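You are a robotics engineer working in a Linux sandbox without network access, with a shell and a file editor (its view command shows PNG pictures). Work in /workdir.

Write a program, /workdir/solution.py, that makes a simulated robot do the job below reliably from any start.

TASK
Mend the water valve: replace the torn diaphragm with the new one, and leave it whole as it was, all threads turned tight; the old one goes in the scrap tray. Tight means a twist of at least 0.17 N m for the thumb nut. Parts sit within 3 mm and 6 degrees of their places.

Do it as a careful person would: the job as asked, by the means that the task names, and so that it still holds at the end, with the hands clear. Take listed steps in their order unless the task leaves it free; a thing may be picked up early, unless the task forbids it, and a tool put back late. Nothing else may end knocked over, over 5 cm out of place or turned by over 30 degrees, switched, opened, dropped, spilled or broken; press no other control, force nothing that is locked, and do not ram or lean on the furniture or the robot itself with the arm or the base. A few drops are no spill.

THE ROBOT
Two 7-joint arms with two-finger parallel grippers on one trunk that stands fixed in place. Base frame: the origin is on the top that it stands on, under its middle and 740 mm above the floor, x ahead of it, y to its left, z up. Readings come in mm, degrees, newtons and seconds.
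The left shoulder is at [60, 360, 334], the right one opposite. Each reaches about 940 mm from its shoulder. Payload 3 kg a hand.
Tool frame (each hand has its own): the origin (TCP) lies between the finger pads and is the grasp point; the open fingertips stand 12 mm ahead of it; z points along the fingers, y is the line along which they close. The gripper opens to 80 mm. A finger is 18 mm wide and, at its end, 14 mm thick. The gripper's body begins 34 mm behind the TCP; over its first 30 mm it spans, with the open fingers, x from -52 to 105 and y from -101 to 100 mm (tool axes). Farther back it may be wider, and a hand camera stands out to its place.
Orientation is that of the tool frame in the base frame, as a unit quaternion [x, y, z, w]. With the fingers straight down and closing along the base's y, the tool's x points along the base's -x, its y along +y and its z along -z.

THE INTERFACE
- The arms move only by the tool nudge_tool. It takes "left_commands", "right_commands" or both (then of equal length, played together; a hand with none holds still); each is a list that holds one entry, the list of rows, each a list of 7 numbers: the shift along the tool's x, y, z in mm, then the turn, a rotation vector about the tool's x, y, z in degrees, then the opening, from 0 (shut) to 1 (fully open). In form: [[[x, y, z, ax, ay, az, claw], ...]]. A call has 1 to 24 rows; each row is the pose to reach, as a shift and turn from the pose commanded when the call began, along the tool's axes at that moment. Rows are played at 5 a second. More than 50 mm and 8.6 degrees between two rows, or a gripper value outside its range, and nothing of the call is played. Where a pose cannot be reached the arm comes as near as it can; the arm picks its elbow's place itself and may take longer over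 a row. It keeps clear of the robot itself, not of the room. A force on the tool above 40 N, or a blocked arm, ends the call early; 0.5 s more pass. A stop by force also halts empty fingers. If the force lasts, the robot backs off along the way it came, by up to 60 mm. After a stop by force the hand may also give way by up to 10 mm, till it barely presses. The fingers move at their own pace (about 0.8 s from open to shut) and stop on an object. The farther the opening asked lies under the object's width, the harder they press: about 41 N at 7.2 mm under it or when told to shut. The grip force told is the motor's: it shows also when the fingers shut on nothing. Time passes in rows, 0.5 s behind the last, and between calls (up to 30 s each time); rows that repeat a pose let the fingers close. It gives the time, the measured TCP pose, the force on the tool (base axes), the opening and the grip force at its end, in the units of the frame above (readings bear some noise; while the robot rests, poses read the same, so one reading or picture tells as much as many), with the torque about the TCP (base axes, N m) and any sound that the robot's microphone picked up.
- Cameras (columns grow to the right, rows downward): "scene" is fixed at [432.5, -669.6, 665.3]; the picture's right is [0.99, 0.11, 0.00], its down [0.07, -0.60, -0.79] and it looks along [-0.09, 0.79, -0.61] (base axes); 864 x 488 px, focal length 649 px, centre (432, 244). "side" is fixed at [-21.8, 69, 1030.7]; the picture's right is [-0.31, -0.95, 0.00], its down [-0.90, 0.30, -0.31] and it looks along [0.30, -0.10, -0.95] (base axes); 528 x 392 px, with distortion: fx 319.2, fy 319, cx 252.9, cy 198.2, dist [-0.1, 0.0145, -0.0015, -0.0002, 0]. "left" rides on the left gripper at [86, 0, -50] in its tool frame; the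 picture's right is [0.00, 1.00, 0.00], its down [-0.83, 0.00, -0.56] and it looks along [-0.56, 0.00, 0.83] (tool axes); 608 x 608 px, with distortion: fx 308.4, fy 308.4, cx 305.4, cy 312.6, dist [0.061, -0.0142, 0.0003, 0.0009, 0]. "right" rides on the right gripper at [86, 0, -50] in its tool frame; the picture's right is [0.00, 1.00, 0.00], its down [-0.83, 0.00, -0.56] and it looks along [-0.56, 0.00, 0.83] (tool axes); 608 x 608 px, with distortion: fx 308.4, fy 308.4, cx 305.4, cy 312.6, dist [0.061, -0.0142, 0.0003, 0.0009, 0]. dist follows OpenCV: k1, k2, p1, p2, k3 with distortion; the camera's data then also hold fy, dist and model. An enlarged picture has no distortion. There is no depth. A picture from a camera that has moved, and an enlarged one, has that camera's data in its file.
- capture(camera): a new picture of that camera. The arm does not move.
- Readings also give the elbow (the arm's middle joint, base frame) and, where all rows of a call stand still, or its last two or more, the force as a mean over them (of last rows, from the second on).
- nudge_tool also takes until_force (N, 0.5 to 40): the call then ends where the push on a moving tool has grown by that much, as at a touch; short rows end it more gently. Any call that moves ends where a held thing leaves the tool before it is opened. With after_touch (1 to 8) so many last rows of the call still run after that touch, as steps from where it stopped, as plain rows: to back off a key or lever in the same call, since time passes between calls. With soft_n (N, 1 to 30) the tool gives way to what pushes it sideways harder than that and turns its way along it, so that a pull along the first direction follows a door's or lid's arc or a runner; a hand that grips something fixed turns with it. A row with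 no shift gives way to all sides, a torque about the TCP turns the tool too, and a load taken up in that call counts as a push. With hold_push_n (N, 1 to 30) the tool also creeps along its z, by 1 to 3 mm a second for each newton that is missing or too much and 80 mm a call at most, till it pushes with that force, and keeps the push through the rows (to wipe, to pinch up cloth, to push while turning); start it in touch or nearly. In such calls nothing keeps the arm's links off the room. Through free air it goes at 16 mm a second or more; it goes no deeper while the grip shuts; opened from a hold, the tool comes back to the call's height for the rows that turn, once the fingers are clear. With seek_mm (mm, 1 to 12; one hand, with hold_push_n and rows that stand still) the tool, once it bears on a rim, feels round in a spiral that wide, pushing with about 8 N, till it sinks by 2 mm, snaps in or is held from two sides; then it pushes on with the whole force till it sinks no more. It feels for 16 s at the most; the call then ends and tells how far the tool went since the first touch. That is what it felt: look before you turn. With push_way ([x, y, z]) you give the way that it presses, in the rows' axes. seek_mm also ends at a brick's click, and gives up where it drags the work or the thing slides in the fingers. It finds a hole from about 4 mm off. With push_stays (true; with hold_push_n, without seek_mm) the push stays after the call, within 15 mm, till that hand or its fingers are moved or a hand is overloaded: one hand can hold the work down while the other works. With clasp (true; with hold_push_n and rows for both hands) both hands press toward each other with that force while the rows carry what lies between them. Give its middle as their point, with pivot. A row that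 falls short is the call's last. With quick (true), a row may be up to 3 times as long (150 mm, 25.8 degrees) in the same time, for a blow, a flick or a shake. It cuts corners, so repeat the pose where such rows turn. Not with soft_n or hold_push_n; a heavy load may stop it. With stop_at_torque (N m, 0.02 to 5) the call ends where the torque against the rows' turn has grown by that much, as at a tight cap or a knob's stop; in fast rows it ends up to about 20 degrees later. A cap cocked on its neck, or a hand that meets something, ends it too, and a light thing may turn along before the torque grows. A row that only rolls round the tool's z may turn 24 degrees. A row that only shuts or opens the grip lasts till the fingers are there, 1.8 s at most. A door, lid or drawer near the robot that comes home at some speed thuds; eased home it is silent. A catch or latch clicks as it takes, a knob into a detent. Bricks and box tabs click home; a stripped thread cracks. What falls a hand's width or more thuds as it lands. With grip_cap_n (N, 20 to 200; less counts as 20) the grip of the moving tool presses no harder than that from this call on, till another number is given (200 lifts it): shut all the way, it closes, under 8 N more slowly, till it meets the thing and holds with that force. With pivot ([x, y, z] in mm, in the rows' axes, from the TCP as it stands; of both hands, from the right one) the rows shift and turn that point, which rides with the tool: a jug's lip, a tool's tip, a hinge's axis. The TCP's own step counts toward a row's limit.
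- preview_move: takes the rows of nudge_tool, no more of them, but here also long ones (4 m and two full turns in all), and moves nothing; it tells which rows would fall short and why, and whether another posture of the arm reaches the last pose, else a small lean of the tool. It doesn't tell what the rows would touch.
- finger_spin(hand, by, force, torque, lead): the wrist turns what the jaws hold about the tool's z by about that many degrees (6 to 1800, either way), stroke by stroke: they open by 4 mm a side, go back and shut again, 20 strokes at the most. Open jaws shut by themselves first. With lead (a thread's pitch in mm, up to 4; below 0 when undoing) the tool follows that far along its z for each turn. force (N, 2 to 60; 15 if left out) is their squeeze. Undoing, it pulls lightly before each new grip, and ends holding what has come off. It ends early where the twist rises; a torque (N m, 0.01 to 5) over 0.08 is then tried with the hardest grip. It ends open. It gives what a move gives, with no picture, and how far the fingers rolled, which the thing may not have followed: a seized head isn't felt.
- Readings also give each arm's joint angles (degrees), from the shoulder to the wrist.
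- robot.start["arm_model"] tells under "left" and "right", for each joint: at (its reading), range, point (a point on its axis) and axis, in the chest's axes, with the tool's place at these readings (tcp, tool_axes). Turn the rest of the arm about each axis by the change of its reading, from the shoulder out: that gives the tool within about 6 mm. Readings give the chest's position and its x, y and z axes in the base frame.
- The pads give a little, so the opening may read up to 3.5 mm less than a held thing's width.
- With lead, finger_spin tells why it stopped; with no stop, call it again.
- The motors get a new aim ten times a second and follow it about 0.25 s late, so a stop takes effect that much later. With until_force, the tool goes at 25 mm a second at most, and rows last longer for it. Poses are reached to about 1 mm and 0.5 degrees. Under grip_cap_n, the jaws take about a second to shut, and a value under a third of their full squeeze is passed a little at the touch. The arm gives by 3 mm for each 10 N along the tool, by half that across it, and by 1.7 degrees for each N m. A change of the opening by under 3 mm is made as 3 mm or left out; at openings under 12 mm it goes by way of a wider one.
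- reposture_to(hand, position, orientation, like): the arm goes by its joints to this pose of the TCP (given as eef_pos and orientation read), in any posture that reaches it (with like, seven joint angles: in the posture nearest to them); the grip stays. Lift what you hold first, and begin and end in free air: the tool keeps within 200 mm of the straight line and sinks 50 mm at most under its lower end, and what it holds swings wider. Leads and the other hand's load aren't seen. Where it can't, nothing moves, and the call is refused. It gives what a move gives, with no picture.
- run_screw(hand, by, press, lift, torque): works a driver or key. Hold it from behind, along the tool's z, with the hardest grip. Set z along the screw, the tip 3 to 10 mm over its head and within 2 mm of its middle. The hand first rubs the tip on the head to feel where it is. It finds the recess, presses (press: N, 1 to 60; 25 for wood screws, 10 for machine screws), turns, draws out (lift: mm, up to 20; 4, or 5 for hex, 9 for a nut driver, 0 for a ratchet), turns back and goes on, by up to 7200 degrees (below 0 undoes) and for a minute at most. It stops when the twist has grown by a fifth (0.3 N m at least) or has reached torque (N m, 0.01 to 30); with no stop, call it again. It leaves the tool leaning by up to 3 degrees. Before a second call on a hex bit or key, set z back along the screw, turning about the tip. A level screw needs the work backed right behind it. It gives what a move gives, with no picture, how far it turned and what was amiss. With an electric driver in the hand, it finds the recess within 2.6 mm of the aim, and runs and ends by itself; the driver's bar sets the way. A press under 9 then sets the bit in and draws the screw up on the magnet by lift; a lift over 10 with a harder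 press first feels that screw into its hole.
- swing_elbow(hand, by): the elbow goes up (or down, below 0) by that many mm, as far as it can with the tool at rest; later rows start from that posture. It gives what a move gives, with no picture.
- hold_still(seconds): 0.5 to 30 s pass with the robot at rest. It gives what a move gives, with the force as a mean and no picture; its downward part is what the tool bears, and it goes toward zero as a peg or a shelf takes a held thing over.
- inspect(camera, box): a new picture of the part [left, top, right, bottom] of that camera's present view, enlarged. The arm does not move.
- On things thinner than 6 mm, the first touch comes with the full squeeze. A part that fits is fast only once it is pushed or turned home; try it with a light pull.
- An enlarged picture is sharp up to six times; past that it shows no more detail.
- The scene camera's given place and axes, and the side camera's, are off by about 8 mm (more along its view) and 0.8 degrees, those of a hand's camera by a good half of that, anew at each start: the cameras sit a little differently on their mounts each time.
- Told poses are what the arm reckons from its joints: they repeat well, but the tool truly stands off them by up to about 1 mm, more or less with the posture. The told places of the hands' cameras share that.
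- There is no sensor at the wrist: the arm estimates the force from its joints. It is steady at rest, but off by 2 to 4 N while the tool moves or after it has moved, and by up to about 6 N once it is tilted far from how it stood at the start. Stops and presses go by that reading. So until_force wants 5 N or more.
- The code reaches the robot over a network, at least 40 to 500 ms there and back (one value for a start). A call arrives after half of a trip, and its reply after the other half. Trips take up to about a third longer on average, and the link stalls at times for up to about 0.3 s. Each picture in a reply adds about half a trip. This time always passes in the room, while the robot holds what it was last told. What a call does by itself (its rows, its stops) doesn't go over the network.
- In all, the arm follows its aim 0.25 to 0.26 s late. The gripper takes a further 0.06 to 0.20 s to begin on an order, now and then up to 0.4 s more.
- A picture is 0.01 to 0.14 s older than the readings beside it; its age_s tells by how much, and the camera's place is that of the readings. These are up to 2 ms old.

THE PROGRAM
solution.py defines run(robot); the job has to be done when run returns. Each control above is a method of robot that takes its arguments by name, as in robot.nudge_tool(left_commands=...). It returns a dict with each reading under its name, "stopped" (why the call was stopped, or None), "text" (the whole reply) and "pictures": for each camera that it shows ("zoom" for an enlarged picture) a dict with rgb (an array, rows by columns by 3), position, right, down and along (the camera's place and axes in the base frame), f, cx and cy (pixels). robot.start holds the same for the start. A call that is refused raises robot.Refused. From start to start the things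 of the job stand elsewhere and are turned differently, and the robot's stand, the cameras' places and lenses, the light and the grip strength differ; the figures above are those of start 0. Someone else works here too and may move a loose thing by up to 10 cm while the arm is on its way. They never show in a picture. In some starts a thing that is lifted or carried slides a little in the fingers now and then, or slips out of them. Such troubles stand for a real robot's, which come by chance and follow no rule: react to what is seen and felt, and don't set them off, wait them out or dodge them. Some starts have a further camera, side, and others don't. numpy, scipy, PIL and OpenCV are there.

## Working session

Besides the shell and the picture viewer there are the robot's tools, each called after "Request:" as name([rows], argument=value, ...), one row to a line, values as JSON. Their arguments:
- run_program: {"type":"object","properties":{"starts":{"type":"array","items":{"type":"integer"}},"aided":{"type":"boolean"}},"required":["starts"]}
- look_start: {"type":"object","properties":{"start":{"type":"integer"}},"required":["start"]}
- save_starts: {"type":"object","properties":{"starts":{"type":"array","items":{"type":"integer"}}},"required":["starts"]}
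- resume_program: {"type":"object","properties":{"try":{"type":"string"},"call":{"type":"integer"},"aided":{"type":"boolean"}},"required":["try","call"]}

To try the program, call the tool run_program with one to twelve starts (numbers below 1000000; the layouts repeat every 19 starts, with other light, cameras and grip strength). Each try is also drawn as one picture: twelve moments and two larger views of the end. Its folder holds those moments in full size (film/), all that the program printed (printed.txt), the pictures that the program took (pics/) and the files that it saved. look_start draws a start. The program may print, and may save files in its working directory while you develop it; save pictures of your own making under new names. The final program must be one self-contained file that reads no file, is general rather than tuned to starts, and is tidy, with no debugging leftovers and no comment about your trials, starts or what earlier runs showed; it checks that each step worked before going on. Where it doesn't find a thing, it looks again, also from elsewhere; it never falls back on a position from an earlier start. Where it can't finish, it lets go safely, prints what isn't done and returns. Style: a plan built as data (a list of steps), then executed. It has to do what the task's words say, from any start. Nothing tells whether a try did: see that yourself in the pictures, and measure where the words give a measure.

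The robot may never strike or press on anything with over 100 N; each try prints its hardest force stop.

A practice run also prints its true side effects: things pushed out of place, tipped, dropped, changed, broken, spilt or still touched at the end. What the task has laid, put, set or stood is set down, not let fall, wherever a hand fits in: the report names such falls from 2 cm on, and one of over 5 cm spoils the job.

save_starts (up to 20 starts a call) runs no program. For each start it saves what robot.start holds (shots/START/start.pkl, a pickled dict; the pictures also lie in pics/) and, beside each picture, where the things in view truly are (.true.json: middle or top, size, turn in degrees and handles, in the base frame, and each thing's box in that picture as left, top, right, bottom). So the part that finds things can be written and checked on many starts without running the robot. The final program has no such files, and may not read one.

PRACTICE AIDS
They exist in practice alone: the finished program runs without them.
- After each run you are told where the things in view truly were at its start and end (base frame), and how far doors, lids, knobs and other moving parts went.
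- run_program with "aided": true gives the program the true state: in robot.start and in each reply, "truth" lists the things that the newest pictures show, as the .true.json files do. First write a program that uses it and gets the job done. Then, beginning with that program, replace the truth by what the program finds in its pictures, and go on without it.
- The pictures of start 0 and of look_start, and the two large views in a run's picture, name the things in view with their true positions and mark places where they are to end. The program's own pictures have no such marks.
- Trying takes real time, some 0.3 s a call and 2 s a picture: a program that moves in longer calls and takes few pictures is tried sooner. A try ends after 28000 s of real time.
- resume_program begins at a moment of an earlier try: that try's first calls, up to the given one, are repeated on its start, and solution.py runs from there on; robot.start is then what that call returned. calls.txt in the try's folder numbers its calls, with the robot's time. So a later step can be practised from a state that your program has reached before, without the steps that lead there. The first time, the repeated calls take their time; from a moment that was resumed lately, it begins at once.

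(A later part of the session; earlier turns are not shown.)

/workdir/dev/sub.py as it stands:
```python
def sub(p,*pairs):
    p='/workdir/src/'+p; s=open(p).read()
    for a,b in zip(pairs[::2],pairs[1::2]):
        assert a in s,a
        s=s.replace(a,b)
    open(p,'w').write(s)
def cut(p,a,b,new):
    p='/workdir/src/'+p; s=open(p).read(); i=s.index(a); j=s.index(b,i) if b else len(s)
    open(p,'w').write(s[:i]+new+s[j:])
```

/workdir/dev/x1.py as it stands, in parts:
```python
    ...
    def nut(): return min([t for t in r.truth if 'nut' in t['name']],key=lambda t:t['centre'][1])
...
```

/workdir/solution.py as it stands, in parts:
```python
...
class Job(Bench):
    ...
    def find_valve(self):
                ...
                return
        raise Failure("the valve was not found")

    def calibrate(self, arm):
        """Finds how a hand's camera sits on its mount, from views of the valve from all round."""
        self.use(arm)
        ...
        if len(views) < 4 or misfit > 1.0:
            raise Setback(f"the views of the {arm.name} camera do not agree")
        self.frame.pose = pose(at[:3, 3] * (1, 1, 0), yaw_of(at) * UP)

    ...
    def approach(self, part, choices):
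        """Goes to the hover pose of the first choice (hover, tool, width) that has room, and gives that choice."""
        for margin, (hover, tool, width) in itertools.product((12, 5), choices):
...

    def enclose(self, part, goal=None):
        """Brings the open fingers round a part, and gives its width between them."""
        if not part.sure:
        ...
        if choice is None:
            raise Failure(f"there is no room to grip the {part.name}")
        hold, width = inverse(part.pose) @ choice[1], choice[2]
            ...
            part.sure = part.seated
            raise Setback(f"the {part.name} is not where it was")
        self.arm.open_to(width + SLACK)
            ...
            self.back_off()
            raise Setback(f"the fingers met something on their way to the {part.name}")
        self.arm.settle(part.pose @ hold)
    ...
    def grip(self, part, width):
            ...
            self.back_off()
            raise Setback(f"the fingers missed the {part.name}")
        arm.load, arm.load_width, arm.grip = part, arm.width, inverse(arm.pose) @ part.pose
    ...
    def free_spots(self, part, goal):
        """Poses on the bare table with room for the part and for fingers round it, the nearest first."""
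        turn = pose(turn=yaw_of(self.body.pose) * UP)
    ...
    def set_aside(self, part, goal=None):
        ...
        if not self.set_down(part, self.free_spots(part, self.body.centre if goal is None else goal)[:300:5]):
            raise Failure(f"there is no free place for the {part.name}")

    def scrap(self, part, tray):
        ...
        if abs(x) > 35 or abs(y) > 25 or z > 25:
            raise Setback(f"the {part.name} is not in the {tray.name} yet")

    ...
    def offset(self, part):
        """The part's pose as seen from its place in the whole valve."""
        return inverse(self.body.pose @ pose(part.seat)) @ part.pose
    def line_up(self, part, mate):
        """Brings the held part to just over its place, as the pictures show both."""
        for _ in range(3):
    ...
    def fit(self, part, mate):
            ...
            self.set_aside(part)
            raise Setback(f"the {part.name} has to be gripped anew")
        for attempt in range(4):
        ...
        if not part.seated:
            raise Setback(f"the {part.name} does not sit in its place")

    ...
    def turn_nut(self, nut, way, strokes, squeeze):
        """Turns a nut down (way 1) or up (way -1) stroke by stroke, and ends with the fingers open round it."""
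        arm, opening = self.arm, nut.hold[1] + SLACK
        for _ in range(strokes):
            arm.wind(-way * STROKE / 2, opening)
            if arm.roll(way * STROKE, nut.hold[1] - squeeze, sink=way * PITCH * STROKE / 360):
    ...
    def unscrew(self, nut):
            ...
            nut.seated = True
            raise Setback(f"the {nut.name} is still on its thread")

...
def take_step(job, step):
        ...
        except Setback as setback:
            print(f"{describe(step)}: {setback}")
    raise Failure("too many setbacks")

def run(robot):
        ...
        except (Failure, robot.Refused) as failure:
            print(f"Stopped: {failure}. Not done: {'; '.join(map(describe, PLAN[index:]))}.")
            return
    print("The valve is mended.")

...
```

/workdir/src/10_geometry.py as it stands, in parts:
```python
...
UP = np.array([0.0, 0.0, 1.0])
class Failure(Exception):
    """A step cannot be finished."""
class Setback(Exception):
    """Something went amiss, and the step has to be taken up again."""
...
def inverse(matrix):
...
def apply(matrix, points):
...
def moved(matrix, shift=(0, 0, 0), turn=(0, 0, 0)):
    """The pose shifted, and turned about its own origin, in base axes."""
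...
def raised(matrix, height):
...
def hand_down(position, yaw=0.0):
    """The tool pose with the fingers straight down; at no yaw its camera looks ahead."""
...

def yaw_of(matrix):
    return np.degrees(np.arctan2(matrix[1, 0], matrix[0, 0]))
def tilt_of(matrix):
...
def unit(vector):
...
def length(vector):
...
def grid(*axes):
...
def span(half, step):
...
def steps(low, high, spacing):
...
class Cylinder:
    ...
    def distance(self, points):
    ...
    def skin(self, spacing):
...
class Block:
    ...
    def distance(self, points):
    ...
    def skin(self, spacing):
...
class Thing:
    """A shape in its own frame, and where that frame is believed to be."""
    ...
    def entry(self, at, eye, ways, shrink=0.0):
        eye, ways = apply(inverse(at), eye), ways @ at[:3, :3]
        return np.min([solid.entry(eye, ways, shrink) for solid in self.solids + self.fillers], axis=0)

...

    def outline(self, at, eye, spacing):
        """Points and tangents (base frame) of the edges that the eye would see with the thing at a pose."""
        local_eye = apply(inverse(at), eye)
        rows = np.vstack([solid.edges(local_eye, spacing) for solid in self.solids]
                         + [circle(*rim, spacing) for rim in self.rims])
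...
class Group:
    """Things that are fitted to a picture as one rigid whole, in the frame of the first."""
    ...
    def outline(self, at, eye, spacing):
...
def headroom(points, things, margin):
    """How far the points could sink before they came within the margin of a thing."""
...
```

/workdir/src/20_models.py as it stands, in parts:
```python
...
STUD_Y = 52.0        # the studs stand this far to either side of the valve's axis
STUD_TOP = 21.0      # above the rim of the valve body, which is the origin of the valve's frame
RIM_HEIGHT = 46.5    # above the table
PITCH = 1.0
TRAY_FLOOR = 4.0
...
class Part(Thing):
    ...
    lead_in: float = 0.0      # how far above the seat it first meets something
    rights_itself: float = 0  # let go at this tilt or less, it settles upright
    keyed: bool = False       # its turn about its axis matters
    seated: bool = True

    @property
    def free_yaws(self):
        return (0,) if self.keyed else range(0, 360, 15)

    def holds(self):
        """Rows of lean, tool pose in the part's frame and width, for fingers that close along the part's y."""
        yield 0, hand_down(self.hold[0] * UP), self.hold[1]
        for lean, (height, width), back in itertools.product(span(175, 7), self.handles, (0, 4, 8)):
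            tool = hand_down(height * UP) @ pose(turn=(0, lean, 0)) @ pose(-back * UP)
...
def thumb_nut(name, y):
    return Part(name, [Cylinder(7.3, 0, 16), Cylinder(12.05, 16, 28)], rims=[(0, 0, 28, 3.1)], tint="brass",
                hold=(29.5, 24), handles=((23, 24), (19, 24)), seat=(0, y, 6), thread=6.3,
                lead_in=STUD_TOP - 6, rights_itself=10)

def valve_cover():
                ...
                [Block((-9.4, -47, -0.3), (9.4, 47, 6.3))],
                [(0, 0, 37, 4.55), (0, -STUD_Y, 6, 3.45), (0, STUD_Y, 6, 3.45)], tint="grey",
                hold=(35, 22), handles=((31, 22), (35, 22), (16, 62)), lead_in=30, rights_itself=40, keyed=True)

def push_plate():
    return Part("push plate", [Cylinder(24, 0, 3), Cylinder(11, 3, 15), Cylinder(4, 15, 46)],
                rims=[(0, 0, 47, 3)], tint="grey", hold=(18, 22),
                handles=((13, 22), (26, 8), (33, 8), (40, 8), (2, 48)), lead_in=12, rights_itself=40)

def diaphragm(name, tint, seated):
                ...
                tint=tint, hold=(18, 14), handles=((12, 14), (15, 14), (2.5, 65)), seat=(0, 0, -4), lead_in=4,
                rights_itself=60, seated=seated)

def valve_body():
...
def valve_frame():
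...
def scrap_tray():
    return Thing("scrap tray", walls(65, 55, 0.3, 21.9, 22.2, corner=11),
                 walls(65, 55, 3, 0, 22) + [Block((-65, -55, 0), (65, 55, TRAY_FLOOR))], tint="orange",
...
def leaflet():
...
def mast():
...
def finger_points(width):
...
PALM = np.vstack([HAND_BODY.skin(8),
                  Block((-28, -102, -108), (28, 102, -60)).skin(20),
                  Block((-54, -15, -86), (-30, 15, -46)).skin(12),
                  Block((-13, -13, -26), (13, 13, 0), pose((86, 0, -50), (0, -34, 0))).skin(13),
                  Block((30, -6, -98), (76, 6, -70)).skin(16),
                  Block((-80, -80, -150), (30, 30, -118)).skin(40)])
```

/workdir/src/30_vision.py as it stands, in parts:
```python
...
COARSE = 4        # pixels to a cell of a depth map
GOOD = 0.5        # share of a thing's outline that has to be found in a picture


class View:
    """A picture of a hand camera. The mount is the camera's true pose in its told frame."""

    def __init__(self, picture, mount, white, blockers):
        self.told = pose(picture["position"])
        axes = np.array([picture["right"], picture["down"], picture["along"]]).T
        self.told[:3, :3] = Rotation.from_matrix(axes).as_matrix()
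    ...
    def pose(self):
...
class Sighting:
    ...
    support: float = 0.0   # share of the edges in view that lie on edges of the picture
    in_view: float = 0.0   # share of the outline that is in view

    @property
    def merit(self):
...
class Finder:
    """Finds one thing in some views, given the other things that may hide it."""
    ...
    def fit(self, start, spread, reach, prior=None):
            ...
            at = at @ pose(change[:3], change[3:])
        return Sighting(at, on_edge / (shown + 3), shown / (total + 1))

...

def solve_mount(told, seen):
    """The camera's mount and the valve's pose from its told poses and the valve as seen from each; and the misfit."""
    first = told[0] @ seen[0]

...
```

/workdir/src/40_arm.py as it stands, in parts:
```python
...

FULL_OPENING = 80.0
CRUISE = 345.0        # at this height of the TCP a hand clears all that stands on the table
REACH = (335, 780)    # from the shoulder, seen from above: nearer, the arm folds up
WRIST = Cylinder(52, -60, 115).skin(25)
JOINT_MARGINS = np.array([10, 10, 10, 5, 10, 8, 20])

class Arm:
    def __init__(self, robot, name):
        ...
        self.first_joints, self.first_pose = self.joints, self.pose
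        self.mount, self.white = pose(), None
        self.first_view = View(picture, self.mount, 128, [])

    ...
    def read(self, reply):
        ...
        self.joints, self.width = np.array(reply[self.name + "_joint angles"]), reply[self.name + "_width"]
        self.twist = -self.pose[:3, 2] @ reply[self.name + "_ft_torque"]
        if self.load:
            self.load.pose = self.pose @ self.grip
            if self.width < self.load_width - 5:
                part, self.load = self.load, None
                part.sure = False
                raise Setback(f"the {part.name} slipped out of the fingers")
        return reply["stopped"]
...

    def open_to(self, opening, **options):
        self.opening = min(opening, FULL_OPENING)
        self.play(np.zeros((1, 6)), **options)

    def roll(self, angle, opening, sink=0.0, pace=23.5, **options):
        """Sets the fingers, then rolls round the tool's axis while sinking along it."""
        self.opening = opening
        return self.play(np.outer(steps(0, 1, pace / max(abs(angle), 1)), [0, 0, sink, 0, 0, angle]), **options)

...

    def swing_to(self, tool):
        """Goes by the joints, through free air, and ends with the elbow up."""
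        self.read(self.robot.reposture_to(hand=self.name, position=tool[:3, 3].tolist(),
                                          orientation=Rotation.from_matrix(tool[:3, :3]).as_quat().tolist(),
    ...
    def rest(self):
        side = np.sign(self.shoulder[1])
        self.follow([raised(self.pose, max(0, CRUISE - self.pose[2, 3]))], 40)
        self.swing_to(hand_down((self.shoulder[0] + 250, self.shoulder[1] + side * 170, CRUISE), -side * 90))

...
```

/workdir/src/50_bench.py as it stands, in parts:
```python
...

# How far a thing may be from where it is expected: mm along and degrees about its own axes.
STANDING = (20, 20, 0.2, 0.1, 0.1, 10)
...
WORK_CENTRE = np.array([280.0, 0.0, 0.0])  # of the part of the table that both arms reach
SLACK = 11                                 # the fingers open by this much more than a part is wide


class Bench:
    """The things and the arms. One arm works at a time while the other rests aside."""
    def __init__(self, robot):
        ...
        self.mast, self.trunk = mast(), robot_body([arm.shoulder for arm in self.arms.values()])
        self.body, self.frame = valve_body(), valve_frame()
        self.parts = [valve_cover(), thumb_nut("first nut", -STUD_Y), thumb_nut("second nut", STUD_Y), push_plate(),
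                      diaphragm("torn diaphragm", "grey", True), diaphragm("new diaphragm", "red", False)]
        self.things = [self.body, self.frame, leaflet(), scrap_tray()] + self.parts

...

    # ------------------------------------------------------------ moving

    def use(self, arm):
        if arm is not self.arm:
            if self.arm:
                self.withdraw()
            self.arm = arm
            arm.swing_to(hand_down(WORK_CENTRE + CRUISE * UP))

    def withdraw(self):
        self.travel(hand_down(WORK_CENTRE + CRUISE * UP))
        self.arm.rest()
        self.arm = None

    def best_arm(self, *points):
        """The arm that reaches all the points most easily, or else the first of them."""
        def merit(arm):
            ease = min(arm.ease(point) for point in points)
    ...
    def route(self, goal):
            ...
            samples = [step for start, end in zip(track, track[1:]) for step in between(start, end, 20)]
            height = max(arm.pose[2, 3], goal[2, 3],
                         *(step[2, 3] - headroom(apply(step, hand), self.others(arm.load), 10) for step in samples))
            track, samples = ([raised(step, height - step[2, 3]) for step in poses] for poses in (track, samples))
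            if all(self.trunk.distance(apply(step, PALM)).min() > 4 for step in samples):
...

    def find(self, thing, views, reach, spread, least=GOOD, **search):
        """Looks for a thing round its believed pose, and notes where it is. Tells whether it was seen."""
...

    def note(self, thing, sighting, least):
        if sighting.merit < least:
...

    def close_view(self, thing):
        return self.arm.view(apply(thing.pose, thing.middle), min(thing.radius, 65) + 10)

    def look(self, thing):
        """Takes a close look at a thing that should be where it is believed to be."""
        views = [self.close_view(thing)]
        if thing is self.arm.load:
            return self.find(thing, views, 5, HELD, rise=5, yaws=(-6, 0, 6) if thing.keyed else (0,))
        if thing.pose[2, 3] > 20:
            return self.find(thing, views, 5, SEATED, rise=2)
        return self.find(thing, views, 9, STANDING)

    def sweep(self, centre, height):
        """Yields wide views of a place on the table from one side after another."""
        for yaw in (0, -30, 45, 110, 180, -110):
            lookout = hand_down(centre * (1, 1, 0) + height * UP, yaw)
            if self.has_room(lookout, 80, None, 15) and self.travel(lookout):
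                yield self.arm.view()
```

View /workdir/dev/a.png

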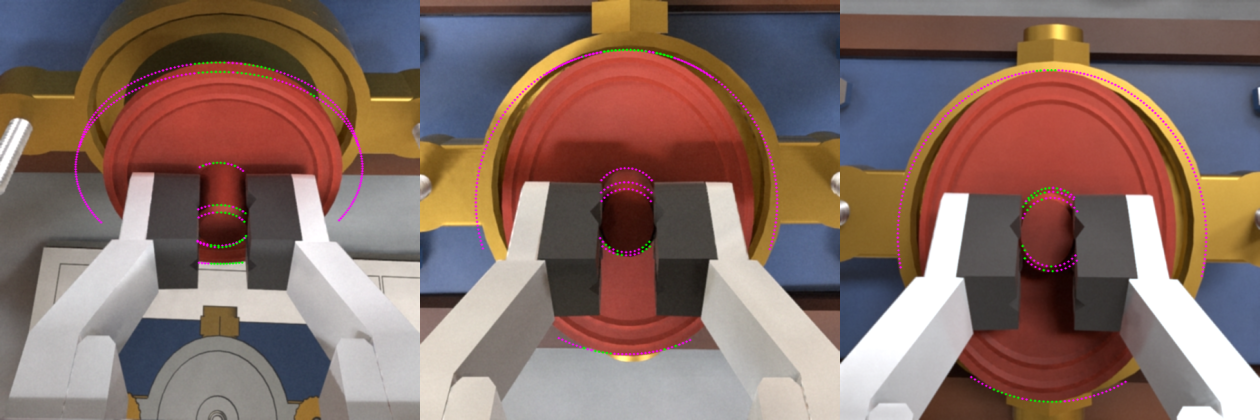

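```bash
cd /workdir && cp -r src dev/src_010 && cat > dev/e.py <<'E'
exec(open('/workdir/dev/sub.py').read())
sub('10_geometry.py',
'''        eye, ways = apply(inverse(at), eye), ways @ at[:3, :3]
''','''        into = inverse(at)
        eye, ways = apply(into, eye), ways @ into[:3, :3].T
''',
'''def yaw_of(matrix):''','''def all_turns(spins):
    """Turns that point z every way, some 20 degrees apart, with each of the spins about it."""
    return [pose(turn=heading * UP) @ pose(turn=(tilt, 0, 0)) @ pose(turn=spin * UP)
            for tilt in range(0, 181, 20) for spin in spins
            for heading in np.arange(0, 360, 360 / max(1, round(18 * np.sin(np.radians(tilt)))))]


def yaw_of(matrix):''',
'''    @property
    def members(self):
        return {self: pose()}
''','''    @property
    def standing(self):
        return tilt_of(self.pose) < 4 and self.pose[2, 3] < 2.5

    @property
    def members(self):
        return {self: pose()}
''')
sub('20_models.py',
'''    rights_itself: float = 0  # let go at this tilt or less, it settles upright
''','',
'''    seated: bool = True

''','''    soft: bool = False
    seated: bool = True
    squash: np.ndarray = field(default_factory=pose)

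''',
'''    def holds(self):''','''    def outline(self, at, eye, spacing):
        return super().outline(at @ self.squash, eye, spacing)

    def holds(self):''',
'''handles=((23, 24), (19, 24)), seat=(0, y, 6), thread=6.3,
                lead_in=STUD_TOP - 6, rights_itself=10)''','''handles=((23, 24), (19, 24)), seat=(0, y, 6), thread=6.3, lead_in=STUD_TOP - 6)''',
'''[(0, 0, 37, 4.55), (0, -STUD_Y, 6, 3.45), (0, STUD_Y, 6, 3.45)], tint="grey",
                hold=(35, 22), handles=((31, 22), (35, 22), (16, 62)), lead_in=30, rights_itself=40, keyed=True)''',
'''[(0, 0, 37, 4.55)] + [(0, y, z, 3.45) for y in (-STUD_Y, STUD_Y) for z in (0, 6)],
                tint="grey", yaws=range(-90, 90, 10), hold=(35, 22), handles=((31, 22), (35, 22), (16, 62)),
                lead_in=30, keyed=True)''',
'lead_in=12, rights_itself=40)','lead_in=12)',
'rights_itself=60, seated=seated','soft=True, seated=seated')
sub('30_vision.py',
'''    in_view: float = 0.0   # share of the outline that is in view
''','''    in_view: float = 0.0   # share of the outline that is in view
    evidence: float = 0.0  # grows with the length of the picture's edges that the pose accounts for
''',
'''        return Sighting(at, on_edge / (shown + 3), shown / (total + 1))''',
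'''        support = on_edge / (shown + 3)
        return Sighting(at, support, shown / (total + 1), on_edge * support ** 2)''',
'''

def solve_mount(''','''
    def clearance(self, points):
        """Distances of points from the table and the other things."""
        return np.min([points[:, 2]] + [other.distance(points) for other in self.others], axis=0)

    def any_way(self, place, reach):
        """The best sighting within reach (mm) of a place on the table, however the thing lies there."""
        thing, step = self.thing, min(self.thing.radius / 5, 7)
        centres = place + grid(span(reach, step), span(reach, step), np.arange(7, 115, step))
        clearance = self.clearance(centres)
        centres = self.likely_centres(centres[(clearance > 2) & (clearance < thing.radius)], 1500)
        nudges = [pose(turn=turn) for turn in grid(span(8, 8), span(8, 8), span(8 * thing.keyed, 8))]
        sightings = [Sighting(thing.pose)]
        for start in self.rank(centres, all_turns(thing.yaws[::2]), step, 16):
            around = apply(start, thing.middle) + grid(*[span(step, step / 3)] * 3)
            for better in self.rank(around, [moved(start, -start[:3, 3]) @ nudge for nudge in nudges], step / 2, 1):
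                sighting = self.fit(self.fit(better, ANYHOW, step).pose, ANYHOW, step / 2)
                if self.clearance(apply(sighting.pose, thing.skin)).min() > -3:
                    sightings.append(sighting)
        return max(sightings, key=lambda sighting: sighting.evidence)


def solve_mount(''',
'''GOOD = 0.5        # share of a thing's outline that has to be found in a picture
''','''GOOD = 0.5        # share of a thing's outline that has to be found in a picture

# How far a thing may be from where it is expected: mm along and degrees about its own axes.
STANDING = (20, 20, 0.2, 0.1, 0.1, 10)
SEATED = (3, 3, 1, 0.5, 0.5, 2)
HELD = (2, 2, 2, 3, 3, 4)
UNSURE = (20, 20, 10, 2, 2, 10)
ANYHOW = (5, 5, 5, 15, 15, 15)
''')
sub('40_arm.py',
'JOINT_MARGINS = np.array([10, 10, 10, 5, 10, 8, 20])','JOINT_MARGINS = np.array([10, 10, 10, 5, 10, 8, 32])\nWORK_CENTRE = np.array([280.0, 0.0, 0.0])  # of the part of the table that both arms reach',
'''        self.mount, self.white = pose(), None
''','''        self.hub = hand_down(WORK_CENTRE + CRUISE * UP, self.easy_yaw(WORK_CENTRE))
        self.mount, self.white = pose(), None
''',
'''    # ------------------------------------------------------------ moving

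    def read''','''    def easy_yaw(self, point):
        """The hand's yaw over a point that has the wrist in the middle of its range."""
        x, y, _ = point - self.shoulder
        return np.degrees(np.arctan2(y, x)) + np.sign(self.shoulder[1]) * self.ranges[6].mean()

    # ------------------------------------------------------------ the load

    def take(self, part, width):
        self.load, self.load_width, self.grip = part, self.width, inverse(self.pose) @ part.pose
        if part.soft:
            part.squash = inverse(self.grip) @ np.diag([1, (self.width + PADS_GIVE) / width, 1, 1]) @ self.grip

    def release(self):
        if self.load:
            self.load.squash, self.load = pose(), None

    # ------------------------------------------------------------ moving

    def read''',
'''                part, self.load = self.load, None
                part.sure = False
''','''                part, part.sure = self.load, False
                self.release()
''',
'FULL_OPENING = 80.0\n','FULL_OPENING = 80.0\nPADS_GIVE = 1.2\n',
'''        """Goes by the joints, through free air, and ends with the elbow up."""
''','''        """Rises clear of everything, then goes by the joints and ends with the elbow up."""
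        if self.pose[2, 3] < CRUISE - 5:
            self.follow([raised(self.pose, CRUISE - self.pose[2, 3])], 40)
''',
'''        self.follow([raised(self.pose, max(0, CRUISE - self.pose[2, 3]))], 40)
''','',
'''    def swing_to(self, tool):''','''    def meets_twist(self, torque):
        """Grips what is between the fingers, turns it a little, and tells whether it withstood a torque."""
        reason = self.read(self.robot.finger_spin(hand=self.name, by=60, force=40, torque=torque, lead=PITCH))
        self.opening = self.width
        return "rose to the torque" in (reason or "")

    def swing_to(self, tool):''',
'''        self.twist = -self.pose[:3, 2] @ reply[self.name + "_ft_torque"]
''','',
'''    def roll(self, angle, opening, sink=0.0, pace=23.5, **options):''','''    def roll(self, angle, opening, sink=0.0):''',
'''steps(0, 1, pace / max(abs(angle), 1)), [0, 0, sink, 0, 0, angle]), **options)''','''steps(0, 1, 23.5 / max(abs(angle), 1)), [0, 0, sink, 0, 0, angle]))''',
'''    def open_to(self, opening, **options):
        self.opening = min(opening, FULL_OPENING)
        self.play(np.zeros((1, 6)), **options)''','''    def open_to(self, opening, gently=False):
        """Sets the fingers, and from now on how hard they may squeeze."""
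        self.opening = min(opening, FULL_OPENING)
        self.play(np.zeros((1, 6)), grip_cap_n=20 if gently else 200)''')
sub('40_arm.py','''                part, part.sure = self.load, False
''','''                part = self.load
                part.sure = False
''')
cut('50_bench.py','# How far a thing may be','class Bench','''SLACK = 11   # the fingers open by this much more than a part is wide


''')
cut('50_bench.py','    def use(self','    def best_arm','''    def use(self, arm):
        """Hands the work to an arm, or brings its elbow back if that has strayed."""
        if self.arm not in (None, arm):
            self.withdraw()
        if self.arm is None or abs(arm.joints[2]) > 35:
            self.arm = arm
            arm.swing_to(arm.hub)

    def withdraw(self):
        if self.arm:
            self.travel(self.arm.hub)
            self.arm.rest()
            self.arm = None

''')
sub('50_bench.py','''            height = max(arm.pose[2, 3], goal[2, 3],
                         *(step[2, 3] - headroom(apply(step, hand), self.others(arm.load), 10) for step in samples))
''','''            height = max(arm.pose[2, 3], goal[2, 3])
            for step in samples:
                points = apply(step, hand)
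                height = max(height, step[2, 3] - min(headroom(points, self.others(arm.load), 10), points[:, 2].min() - 10))
''')
cut('50_bench.py','    def find(self','    def note(','''    def finder(self, thing, views):
        return Finder(thing, views, self.others(*thing.members) + [self.trunk])

    def find(self, thing, views, reach, spread, least=GOOD, **search):
        """Looks for a thing round its believed pose, and notes where it is. Tells whether it was seen."""
        return self.note(thing, self.finder(thing, views).near(thing.pose, reach, spread, **search), least)

''')
cut('50_bench.py','    def close_view(',None,'''    def close_view(self, thing):
        return self.arm.view(apply(thing.pose, thing.middle), min(thing.radius, 90 if thing.tint else 65) + 10)

    def look(self, thing):
        """Takes a close look at a thing that should be where it is believed to be."""
        views = [self.close_view(thing)]
        if thing is self.arm.load:
            yaws = span(6 * thing.keyed, 6)
            return (self.find(thing, views, 5, HELD, 0.65, rise=5, yaws=yaws)
                    or self.find(thing, views, 10, ANYHOW, rise=10, yaws=yaws))
        if isinstance(thing, Group) or thing in self.valve.members:
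            return self.find(thing, views, 5, SEATED, rise=2)
        if thing.standing:
            thing.pose = pose(thing.pose[:3, 3] * (1, 1, 0), yaw_of(thing.pose) * UP)
            return self.find(thing, views, max(9, thing.radius / 4), STANDING)
        return self.find(thing, views, 6, ANYHOW, rise=4)

    def lookouts(self, place, height, yaws):
        """Stops over a place at each of the yaws, or as near to it as the hand has room."""
        for yaw in yaws:
            for position in np.linspace(place + height * UP, self.arm.hub[:3, 3], 6):
                lookout = hand_down(position, yaw)
                if self.has_room(lookout, FULL_OPENING, self.arm.load, 15) and self.travel(lookout):
                    yield lookout
                    break

    def scan(self, thing, point, reach, height):
        """The best sighting of a thing within reach of a point, from three sides."""
        place = point * (1, 1, 0)
        if not self.arm.load:
            self.use(self.best_arm(place))
        yaws = self.arm.easy_yaw(place) + np.copysign(100, self.arm.wound) * span(1, 1)
        finder = self.finder(thing, [self.arm.view(point, reach + thing.radius) for _ in self.lookouts(place, height, yaws)])
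        upright = finder.near(pose(place), reach, STANDING, thing.yaws)
        if upright.merit > 0.75 or thing not in self.parts:
            return upright
        return max(upright, finder.any_way(place, reach), key=lambda sighting: sighting.evidence)

    def search(self, thing):
        """Finds a thing that is not where it was: round that place first, then all over the table."""
        last, centre = thing.pose, thing.centre * (1, 1, 0) + 20 * UP
        places = WORK_CENTRE + grid((-150, 50, 250), span(400, 200), [20])
        for place in [centre] + sorted(places, key=lambda place: length(place - centre)):
            sighting = self.scan(thing, place, 130, 200)
            if 0.3 < sighting.merit < 0.75:
                sighting = self.scan(thing, apply(sighting.pose, thing.middle), 25, 140)
            if self.note(thing, sighting, 0.55):
                if thing.pose[:3, 1] @ last[:3, 1] < 0:
                    thing.pose = thing.pose @ pose(turn=180 * UP)
                return
        raise Failure(f"the {thing.name} was not found")
''')
sub('50_bench.py','''        self.body, self.frame = valve_body(), valve_frame()
''','''        self.body, self.frame, self.tray = valve_body(), valve_frame(), scrap_tray()
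''','leaflet(), scrap_tray()]','leaflet(), self.tray]')
E
python dev/e.py && cat > src/60_job.py <<'E'


# ---------------------------------------------------------------- the steps of the job

STROKE = 258.0                  # degrees that the wrist turns a nut at a time
FEED = PITCH * STROKE / 360     # how far the nut travels in a stroke
TIGHT = 0.3                     # N m that a nut is tried with, well over the 0.17 that it must have
DROP = 50                       # from this height a part is lowered by feel


class Job(Bench):
    def clear_hands(self):
        for arm in self.arms.values():
            arm.rest()

    # ------------------------------------------------------------ getting to know the scene

    def find_valve(self):
        self.use(self.best_arm(WORK_CENTRE))
        self.body.pose, self.frame.pose = pose(WORK_CENTRE + RIM_HEIGHT * UP), pose(WORK_CENTRE)
        for part in self.parts:
            part.pose = self.body.pose @ pose(part.seat)
        for _ in self.lookouts(WORK_CENTRE, CRUISE, (0, -20, 45, 110, 180, -110)):
            whole = Group([*self.valve.members, self.frame])
            if self.find(whole, [self.arm.view()], 260, UNSURE, yaws=span(85, 10)):
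                return
        raise Failure("the valve was not found")

    def calibrate(self, arm):
        """Finds how a hand's camera sits on its mount, from views of the valve from all round."""
        self.use(arm)
        centre = self.body.pose[:3, 3] * (1, 1, 0)
        centre += max(0, 15 - arm.ease(centre)) * unit((centre - arm.shoulder) * (1, 1, 0))
        views, seen = [], []
        self.travel(hand_down(centre + 130 * UP, arm.easy_yaw(centre)))
        for angle in span(130, 65):
            arm.wind(angle, FULL_OPENING)
            view = self.close_view(self.valve)
            if self.find(self.valve, [view], 20 if len(views) < 3 else 6, UNSURE, rise=10):
                views.append(view)
                seen.append(inverse(view.pose) @ self.body.pose)
                arm.mount, at, misfit = solve_mount([view.told for view in views], seen)
                self.note(self.valve, Sighting(at), 0)
        if len(views) < 4 or misfit > 1.0:
            raise Setback(f"the views of the {arm.name} camera do not agree")
        self.frame.pose = pose(at[:3, 3] * (1, 1, 0), yaw_of(at) * UP)
        arm.wind(0, FULL_OPENING)

    def survey(self, *things):
        views = []
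        for _ in self.lookouts(WORK_CENTRE - (60, 0, 0), CRUISE, (20, -10, 60, 110, 180, -110)):
            views.append(self.arm.view())
            for thing in things:
                if len(views) > 1 and not thing.sure:
                    thing.pose = pose(WORK_CENTRE + (1.5 * thing.radius, 0, 0))
                    self.find(thing, views[-3:], 420, STANDING, least=0.6, yaws=thing.yaws)
            if all(thing.sure for thing in things):
                break
        for thing in things:
            self.locate(thing)

    def locate(self, thing):
        if not thing.sure:
            self.search(thing)
            if thing in self.parts:
                thing.seated = self.in_place(thing, thing.thread)

    def offset(self, part):
        """The part's pose as seen from its place in the whole valve."""
        return inverse(self.body.pose @ pose(part.seat)) @ part.pose

    def in_place(self, part, play=0.0):
        """Whether a part is in its place, or at most the play above it."""
        offset = self.offset(part)
        return (length(offset[:2, 3]) < 2.5 and -2.5 < offset[2, 3] < play + 2 and tilt_of(offset) < 4
                and (not part.keyed or abs(yaw_of(offset)) < 4))

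    def check(self, part):
        """Looks at a part that should be at hand, and finds it if it is not."""
        if part.seated:
            self.look(self.valve)
        part.sure = self.look(part)
        part.seated = part.sure and self.in_place(part, part.thread)
        self.locate(part)

    # ------------------------------------------------------------ picking up and setting down

    def awkwardness(self, tool):
        """Small for a hand that is square to the valve, so that it sees both studs, and has its wrist at ease."""
        easy = hand_down(tool[:3, 3], self.arm.easy_yaw(tool[:3, 3]))
        return 3 * abs(tool[:3, 0] @ self.body.pose[:3, 1]) - tool[:3, 0] @ easy[:3, 0] / 2

    def approach(self, part, choices):
        """Goes to the hover pose of the first choice (hover, tool, width) that has room, and gives that choice."""
        for margin, (hover, tool, width) in itertools.product((12, 5), choices):
            opening = min(width + SLACK, FULL_OPENING)
            if (self.has_room(tool, opening, part, margin) and self.has_room(hover, opening, self.arm.load, margin)
                    and self.travel(hover, [tool])):
                return hover, tool, width
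        return None

    def ways_to_grip(self, part):
        """Choices for the approach to a part, those along its axis first."""
        ranked, holds = [], list(part.holds())
        for spin in range(0, 360, 15):
            turn = pose(turn=spin * UP)
            upright = (self.body.pose if part.keyed else part.pose) @ turn @ holds[0][1]
            if not part.keyed or self.arm.posture(upright) is not None:
                cost = self.awkwardness(upright)
                ranked += [(lean + cost, part.pose @ turn @ tool, width) for lean, tool, width in holds]
        ranked.sort(key=lambda choice: choice[0])
        return [(tool @ pose(-40 * UP), tool, width) for _, tool, width in ranked if tool[2, 2] < -0.5]

    def enclose(self, part, goal=None):
        """Brings the open fingers round a part, and gives its width between them."""
        self.use(self.best_arm(part.centre, part.centre if goal is None else goal))
        choice = self.approach(part, self.ways_to_grip(part))
        if choice is None:
            raise Failure(f"there is no room to grip the {part.name}")
        hold, width = inverse(part.pose) @ choice[1], choice[2]
        if part.seated:
            self.look(self.valve)
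        if not self.look(part):
            part.sure = part.seated = False
            raise Setback(f"the {part.name} is not where it was")
        self.arm.open_to(width + SLACK)
        self.arm.follow([part.pose @ hold @ pose(-30 * UP)], 10)
        if self.arm.feel(part.pose @ hold, force=10):
            self.back_off()
            raise Setback(f"the fingers met something on their way to the {part.name}")
        self.arm.settle(part.pose @ hold)
        return width

    def grip(self, part, width):
        self.arm.open_to(0)
        if not width - 5.5 < self.arm.width < width + 2:
            self.arm.open_to(width + SLACK)
            self.back_off()
            raise Setback(f"the fingers missed the {part.name}")
        self.arm.take(part, width)
        part.seated = False

    def pick(self, part, goal=None):
        if self.arm.load not in (None, part):
            self.set_aside(self.arm.load)
        self.locate(part)
        if part.thread:
            self.unscrew(part)
        if self.arm.load is None:
            lift = part.lead_in + 4 if part.seated else 12
            self.grip(part, self.enclose(part, goal))
            low = self.arm.pose
            if self.arm.feel(raised(low, lift), force=15):
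                self.arm.feel(low)
                self.let_go()
                self.check(part)
                raise Setback(f"the {part.name} was caught")

    def back_off(self):
        self.arm.follow([self.arm.pose @ pose(-40 * UP)], 15)

    def let_go(self):
        self.arm.release()
        self.arm.open_to(self.arm.width + SLACK)
        self.back_off()

    def free_fingers(self):
        """Lowers whatever the shut fingers may still hold onto what is below, and lets it go."""
        arm = self.arm
        if arm and arm.opening == 0:
            arm.release()
            arm.open_to(0)
            if arm.width > 2:
                arm.feel(raised(arm.pose, min(0, 16 - arm.pose[2, 3])))
            self.let_go()

    def free_spots(self, part, goal):
        """Poses on the bare table with room for the part and for fingers round it, the nearest first."""
        turn = pose(turn=yaw_of(self.body.pose) * UP)
        spots = WORK_CENTRE + grid(span(200, 12), span(400, 12), [0])
        footprint = apply(turn, part.skin[::len(part.skin) // 60]) * (1, 1, 0) + 2 * UP
        for thing in self.others(part) + self.taken + [self.trunk]:
            spots = spots[thing.distance(spots[:, None] + footprint).min(1) > (32 if thing in self.parts else 18)]
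        spots = spots[self.mast.distance(spots + 100 * UP) > 75]
        arms = [self.arm, self.best_arm(goal)]
        spots = [spot for spot in spots if all(arm.ease(spot) > 15 for arm in arms)]
        return [moved(turn, spot) for spot in sorted(spots, key=lambda spot: length(spot - part.centre))]

    def ways_down(self, part, spots):
        """Choices for setting the held part down on one of the spots, as upright as the hand allows."""
        hold = inverse(self.arm.grip)
        hand = apply(hold, np.vstack([PALM + 4 * UP, finger_points(round(self.arm.width) + SLACK)]))
        for tilt in range(0, 180, 3):
            at = pose(turn=tilt * unit(np.cross(UP, hold[:3, 2])))
            at = raised(at, -apply(at, part.skin)[:, 2].min())
            if apply(at, hand)[:, 2].min() > 2.5:
                break
        tools = [tool for spot in spots
                 for tool in sorted((spot @ pose(turn=yaw * UP) @ at @ hold for yaw in part.free_yaws), key=self.awkwardness)]
        return [(raised(tool, DROP), tool, round(self.arm.width)) for tool in tools]

    def set_down(self, part, tool):
        """Lowers the held part by feel to where the tool has this pose, and lets it go."""
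        self.arm.feel(raised(tool, -8))
        if self.arm.pose[2, 3] > tool[2, 3] + 10:
            self.taken.append(Thing("taken spot", [Cylinder(25, 0, 10)], pose=pose(part.centre * (1, 1, 0))))
            self.arm.follow([raised(tool, DROP)], 15)
            raise Setback(f"something lies where the {part.name} was to go")
        self.let_go()
        self.check(part)

    def set_aside(self, part, goal=None):
        self.pick(part)
        self.look(part)
        spots = self.free_spots(part, self.body.centre if goal is None else goal)
        choice = self.approach(part, self.ways_down(part, spots[:400:5]))
        if choice is None:
            raise Failure(f"there is no free place for the {part.name}")
        self.set_down(part, choice[1])
        if not part.standing:
            raise Setback(f"the {part.name} does not stand upright yet")

    def scrap(self, part):
        tray = self.tray
        self.locate(tray)
        self.pick(part, tray.centre)
        self.look(part)
        choice = self.approach(part, self.ways_down(part, [raised(tray.pose, TRAY_FLOOR)]))
        if choice is None:
            self.set_aside(part, tray.centre)
            raise Setback(f"the {part.name} has to be gripped anew")
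        expected = tray.centre
        tray.sure = self.look(tray)
        if not tray.sure:
            raise Setback(f"the {tray.name} is not where it was")
        tool = moved(choice[1], tray.centre - expected)
        self.arm.follow([raised(tool, DROP - 10)], 10)
        self.set_down(part, tool)
        if not self.in_tray(part):
            raise Setback(f"the {part.name} is not in the {tray.name}")

    def in_tray(self, part):
        return (np.abs(apply(inverse(self.tray.pose), part.centre)) < (35, 25, 25)).all()

    # ------------------------------------------------------------ fitting parts

    def line_up(self, part, mate):
        """Brings the held part to just over its place, as the pictures show both."""
        for _ in range(3):
            self.look(self.valve)
            self.look(part)
            if mate and not (self.look(mate) and self.in_place(mate)):
                print("MATE", mate.name)
            shift = apply(self.offset(mate), 2 * mate.middle) * (1, 1, 0) if mate else np.zeros(3)
            spin = 0 if part.keyed else yaw_of(self.offset(part))
            goal = self.body.pose @ pose(part.seat + shift + (part.lead_in + 3) * UP, spin * UP)
            miss = length(goal[:3, 3] - part.pose[:3, 3])
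            self.arm.settle(goal @ inverse(self.arm.grip))
            if miss < 1.2:
                break

    def lower_home(self, part, mate):
        """Lowers the held part into its place, feeling round if it does not go. Tells whether it went."""
        arm = self.arm
        for attempt in range(4):
            self.line_up(part, mate)
            over, down = arm.pose, -self.body.pose[:3, 2]
            arm.feel(moved(over, (part.lead_in + 6 - part.thread) * down))
            if self.offset(part)[2, 3] > part.thread + 1.5:
                arm.press(down, seek=attempt)
            if self.offset(part)[2, 3] < part.thread + 1.5:
                return True
            arm.follow([over], 5)
        return False

    def review(self, parts):
        """Looks into the open valve, where something may have fallen on the parts."""
        self.use(self.best_arm(self.body.centre))
        for part in parts:
            self.travel(hand_down(self.body.pose[:3, 3] + 90 * UP, self.arm.easy_yaw(self.body.centre)))
            self.check(part)

    def fit(self, part, *under):
        """Puts a part in its place, on the parts that must lie under it (the uppermost first)."""
        if not part.sure or not all(other.seated for other in under):
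            self.locate(part)
            if part.seated:
                return
            if not part.standing:
                self.set_aside(part)
            self.review(under)
            if not all(other.seated for other in under):
                self.fit(*under)
        self.pick(part, self.body.centre)
        arm = self.arm
        tools = sorted((self.body.pose @ pose(part.seat, yaw * UP) @ inverse(arm.grip) for yaw in part.free_yaws),
                       key=self.awkwardness)
        choices = [(raised(tool, part.lead_in + 13), tool, round(arm.width)) for tool in tools if tilt_of(tool) > 148]
        if not (self.approach(part, choices) and self.lower_home(part, under[0] if under else None)):
            self.set_aside(part)
            self.review(under)
            raise Setback(f"the {part.name} has to be gripped anew")
        self.let_go()
        part.seated = True
        self.check(part)
        if not part.seated:
            raise Setback(f"the {part.name} does not sit in its place")

    # ------------------------------------------------------------ the thumb nuts

    def turn_nut(self, nut, way, travel):
        """Turns a nut down (way 1) or up (way -1) stroke by stroke, and ends with the fingers open round it.

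        Going down, the fingers squeeze so gently that they slide round the nut once it is home.
        """
        arm, width = self.arm, nut.hold[1]
        arm.open_to(width + SLACK, gently=way > 0)
        for _ in range(int(max(travel, 0) / FEED + 1.7)):
            sink = min(way * FEED, max(0, self.offset(nut)[2, 3]))
            arm.wind(-way * STROKE / 2, width + SLACK)
            if way > 0:
                arm.open_to(width - 9, gently=True)
            if arm.roll(way * STROKE, width - 9, sink):
                break
            nut.pose = nut.pose @ pose(-sink * UP)
        arm.open_to(width + SLACK)

    def unscrew(self, nut):
        self.locate(nut)
        if not nut.seated:
            return
        width = self.enclose(nut)
        arm = self.arm
        self.turn_nut(nut, -1, nut.thread - self.offset(nut)[2, 3])
        self.grip(nut, width)
        low = arm.pose
        stuck = arm.feel(raised(low, 5), force=8)
        self.look(self.valve)
        self.look(nut)
        if stuck or self.offset(nut)[2, 3] < nut.thread + 2.5:
            arm.feel(low)
            self.let_go()
            nut.seated = True
            raise Setback(f"the {nut.name} is still on its thread")

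    def tighten(self, nut):
        self.locate(nut)
        if not nut.seated:
            self.fit(nut)
        self.enclose(nut)
        self.turn_nut(nut, 1, self.offset(nut)[2, 3])
        self.arm.wind(0, self.arm.opening)
        tight = self.arm.meets_twist(TIGHT)
        self.back_off()
        self.check(nut)
        if not (tight and self.in_place(nut, -1)):
            raise Setback(f"the {nut.name} is not tight yet")

    # ------------------------------------------------------------ the last look

    def check_scrap(self, part):
        self.use(self.best_arm(self.tray.centre))
        place = self.tray.centre * (1, 1, 0)
        next(self.lookouts(place, 120, self.arm.easy_yaw(place) + span(90, 45)), None)
        self.tray.sure = self.look(self.tray)
        self.check(part)
        self.locate(self.tray)
        if not self.in_tray(part):
            self.scrap(part)


PLAN = [
    (Job.clear_hands,),
    (Job.find_valve,),
    (Job.calibrate, "left"),
    (Job.calibrate, "right"),
    (Job.survey, "leaflet", "scrap tray", "new diaphragm"),
    (Job.unscrew, "first nut"),
    (Job.set_aside, "first nut"),
    (Job.unscrew, "second nut"),
    (Job.set_aside, "second nut"),
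    (Job.set_aside, "cover"),
    (Job.set_aside, "push plate"),
    (Job.scrap, "torn diaphragm"),
    (Job.fit, "new diaphragm"),
    (Job.fit, "push plate", "new diaphragm"),
    (Job.fit, "cover", "push plate", "new diaphragm"),
    (Job.fit, "first nut"),
    (Job.tighten, "first nut"),
    (Job.fit, "second nut"),
    (Job.tighten, "second nut"),
    (Job.tighten, "first nut"),
    (Job.check_scrap, "torn diaphragm"),
    (Job.withdraw,),
]
ATTEMPTS = 10


def describe(step):
    return " ".join([step[0].__name__.replace("_", " "), *step[1:2]])


def take_step(job, step):
    named = {item.name: item for item in [*job.things, *job.arms.values()]}
    for _ in range(ATTEMPTS):
        try:
            if job.arm and not job.arm.load:
                job.free_fingers()
            return step[0](job, *(named[name] for name in step[1:]))
        except Setback as setback:
            print(f"{describe(step)}: {setback}")
    raise Failure("too many setbacks")


def give_up(job, robot):
    """Sets down what is held and takes the hands away, as far as that can be done."""
    load = job.arm and job.arm.load
    for step in ([(Job.set_aside, load.name)] if load else []) + [(Job.free_fingers,), (Job.withdraw,)]:
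        try:
            take_step(job, step)
        except (Failure, robot.Refused) as failure:
            print(f"{describe(step)}: {failure}")


def run(robot):
    job = Job(robot)
    for index, step in enumerate(PLAN):
        try:
            take_step(job, step)
        except (Failure, robot.Refused) as failure:
            print(f"Stopped: {failure}. Not done: {'; '.join(map(describe, PLAN[index:]))}.")
            give_up(job, robot)
            return
    print("The valve is mended.")
E
cat dev/mock.py
```

```text
exec(open('/workdir/dev/lib.py').read())
def layout(s):
    d={}
    for f in glob.glob(f'/workdir/shots/{s}/pics/*.true.json'):
        for t in json.load(open(f))['things']: d[t['name']]=t
    return {'valve body':pose(d['valve cover']['centre'][:2]+[46.5]),'new diaphragm':pose(d['new diaphragm']['centre'][:2]+[0]),
      'scrap tray':pose(d['cal scrap']['top'][:2]+[0],(0,0,d['cal scrap']['yaw'])),'leaflet':pose(d['leaflet']['centre'][:2]+[0],(0,0,d['leaflet']['yaw']))}
class Mock:
    class Refused(Exception): pass
    def __init__(s,k):
        s.start=pickle.load(open(f'/workdir/shots/{k}/start.pkl','rb')); s.r=dict(s.start); s.k={h:Arm(s,h) for h in('left','right')}; s.rows=0; s.calls=0; s.w=24
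    def put(s,h,T):
        global JOINT_MARGINS
        m=JOINT_MARGINS; JOINT_MARGINS=m*0; q=s.k[h].posture(T); JOINT_MARGINS=m
        if q is None: print('   !! unreachable',h,ps(T))
        else: s.r[h+'_joint angles']=q
        s.k[h].pose=T; s.r[h+'_eef_pos']=T[:3,3]; s.r[h+'_orientation']=Rotation.from_matrix(T[:3,:3]).as_quat(); s.calls+=1
    def nudge_tool(s,left_commands=None,right_commands=None,**kw):
        h='left' if left_commands else 'right'; rows=np.array((left_commands or right_commands)[0]); assert len(rows)<=24,len(rows)
        P=[pose()]+[pose(r[:3],r[3:6]) for r in rows]
        for a,b in zip(P,P[1:]):
            d=inverse(a)@b; t=turn_of(d); assert length(d[:3,3])<50 and (length(t)<8.6 or length(t[:2])<.01 and abs(t[2])<24),(d,t)
        s.rows+=len(rows); s.put(h,s.k[h].pose@P[-1]); s.r[h+'_width']=max(rows[-1,6]*80,s.w-1); s.r['stopped']='t' if 'stop_at_torque' in kw else None
        return dict(s.r)
    def preview_move(s,**kw): return {'text':'every row is in reach'}
    def reposture_to(s,hand,position,orientation,like):
        s.put(hand,pose(position,Rotation.from_quat(orientation).as_rotvec(degrees=True))); s.rows+=12; return dict(s.r)
import types
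Arm.view=lambda a,*x:types.SimpleNamespace(pose=a.pose@a.mount,told=a.pose)
def find(j,thing,*a,**k):
    if not list(thing.members)[0].sure and thing.name in L: j.note(thing,Sighting(L.pop(thing.name)),0)
    elif isinstance(thing,Part) and thing is not j.arm.load:
        if thing.pose[2,3]<0: thing.pose=raised(thing.pose,8)
        elif length(j.offset(thing)[:2,3])<1 and not thing.seated: thing.pose=j.body.pose@pose(thing.seat+thing.thread*UP)
    return True
Bench.find=find
g0=Job.grip
def grip(j,part,width):
    M.w=width
    if part.thread and part.seated: part.pose=raised(part.pose,6.3)
    g0(j,part,width)
Job.grip=grip
a0=Job.approach
def approach(j,part,ch):
    t=time.time(); c=a0(j,part,ch)
    OUT.append(f"{part.name[:5]}:"+('NONE' if c is None else f"{j.arm.name[0]}({c[1][0,3]:.0f},{c[1][1,3]:.0f})y{yaw_of(c[1]@hand_down((0,0,0))):.0f}"+(f" LEAN{180-tilt_of(c[1]):.0f}" if tilt_of(c[1])<178 else ''))+(f' SLOW{time.time()-t:.0f}' if time.time()-t>2 else ''))
    return c
Job.approach=approach
if __name__=='__main__':
  for k in map(int,sys.argv[1:]):
    L=layout(k); M=Mock(k); OUT=[]; t=time.time(); run(M); print(k,'rows',M.rows,'calls',M.calls,'cpu %.0f'%(time.time()-t),' '.join(OUT),flush=True)
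```

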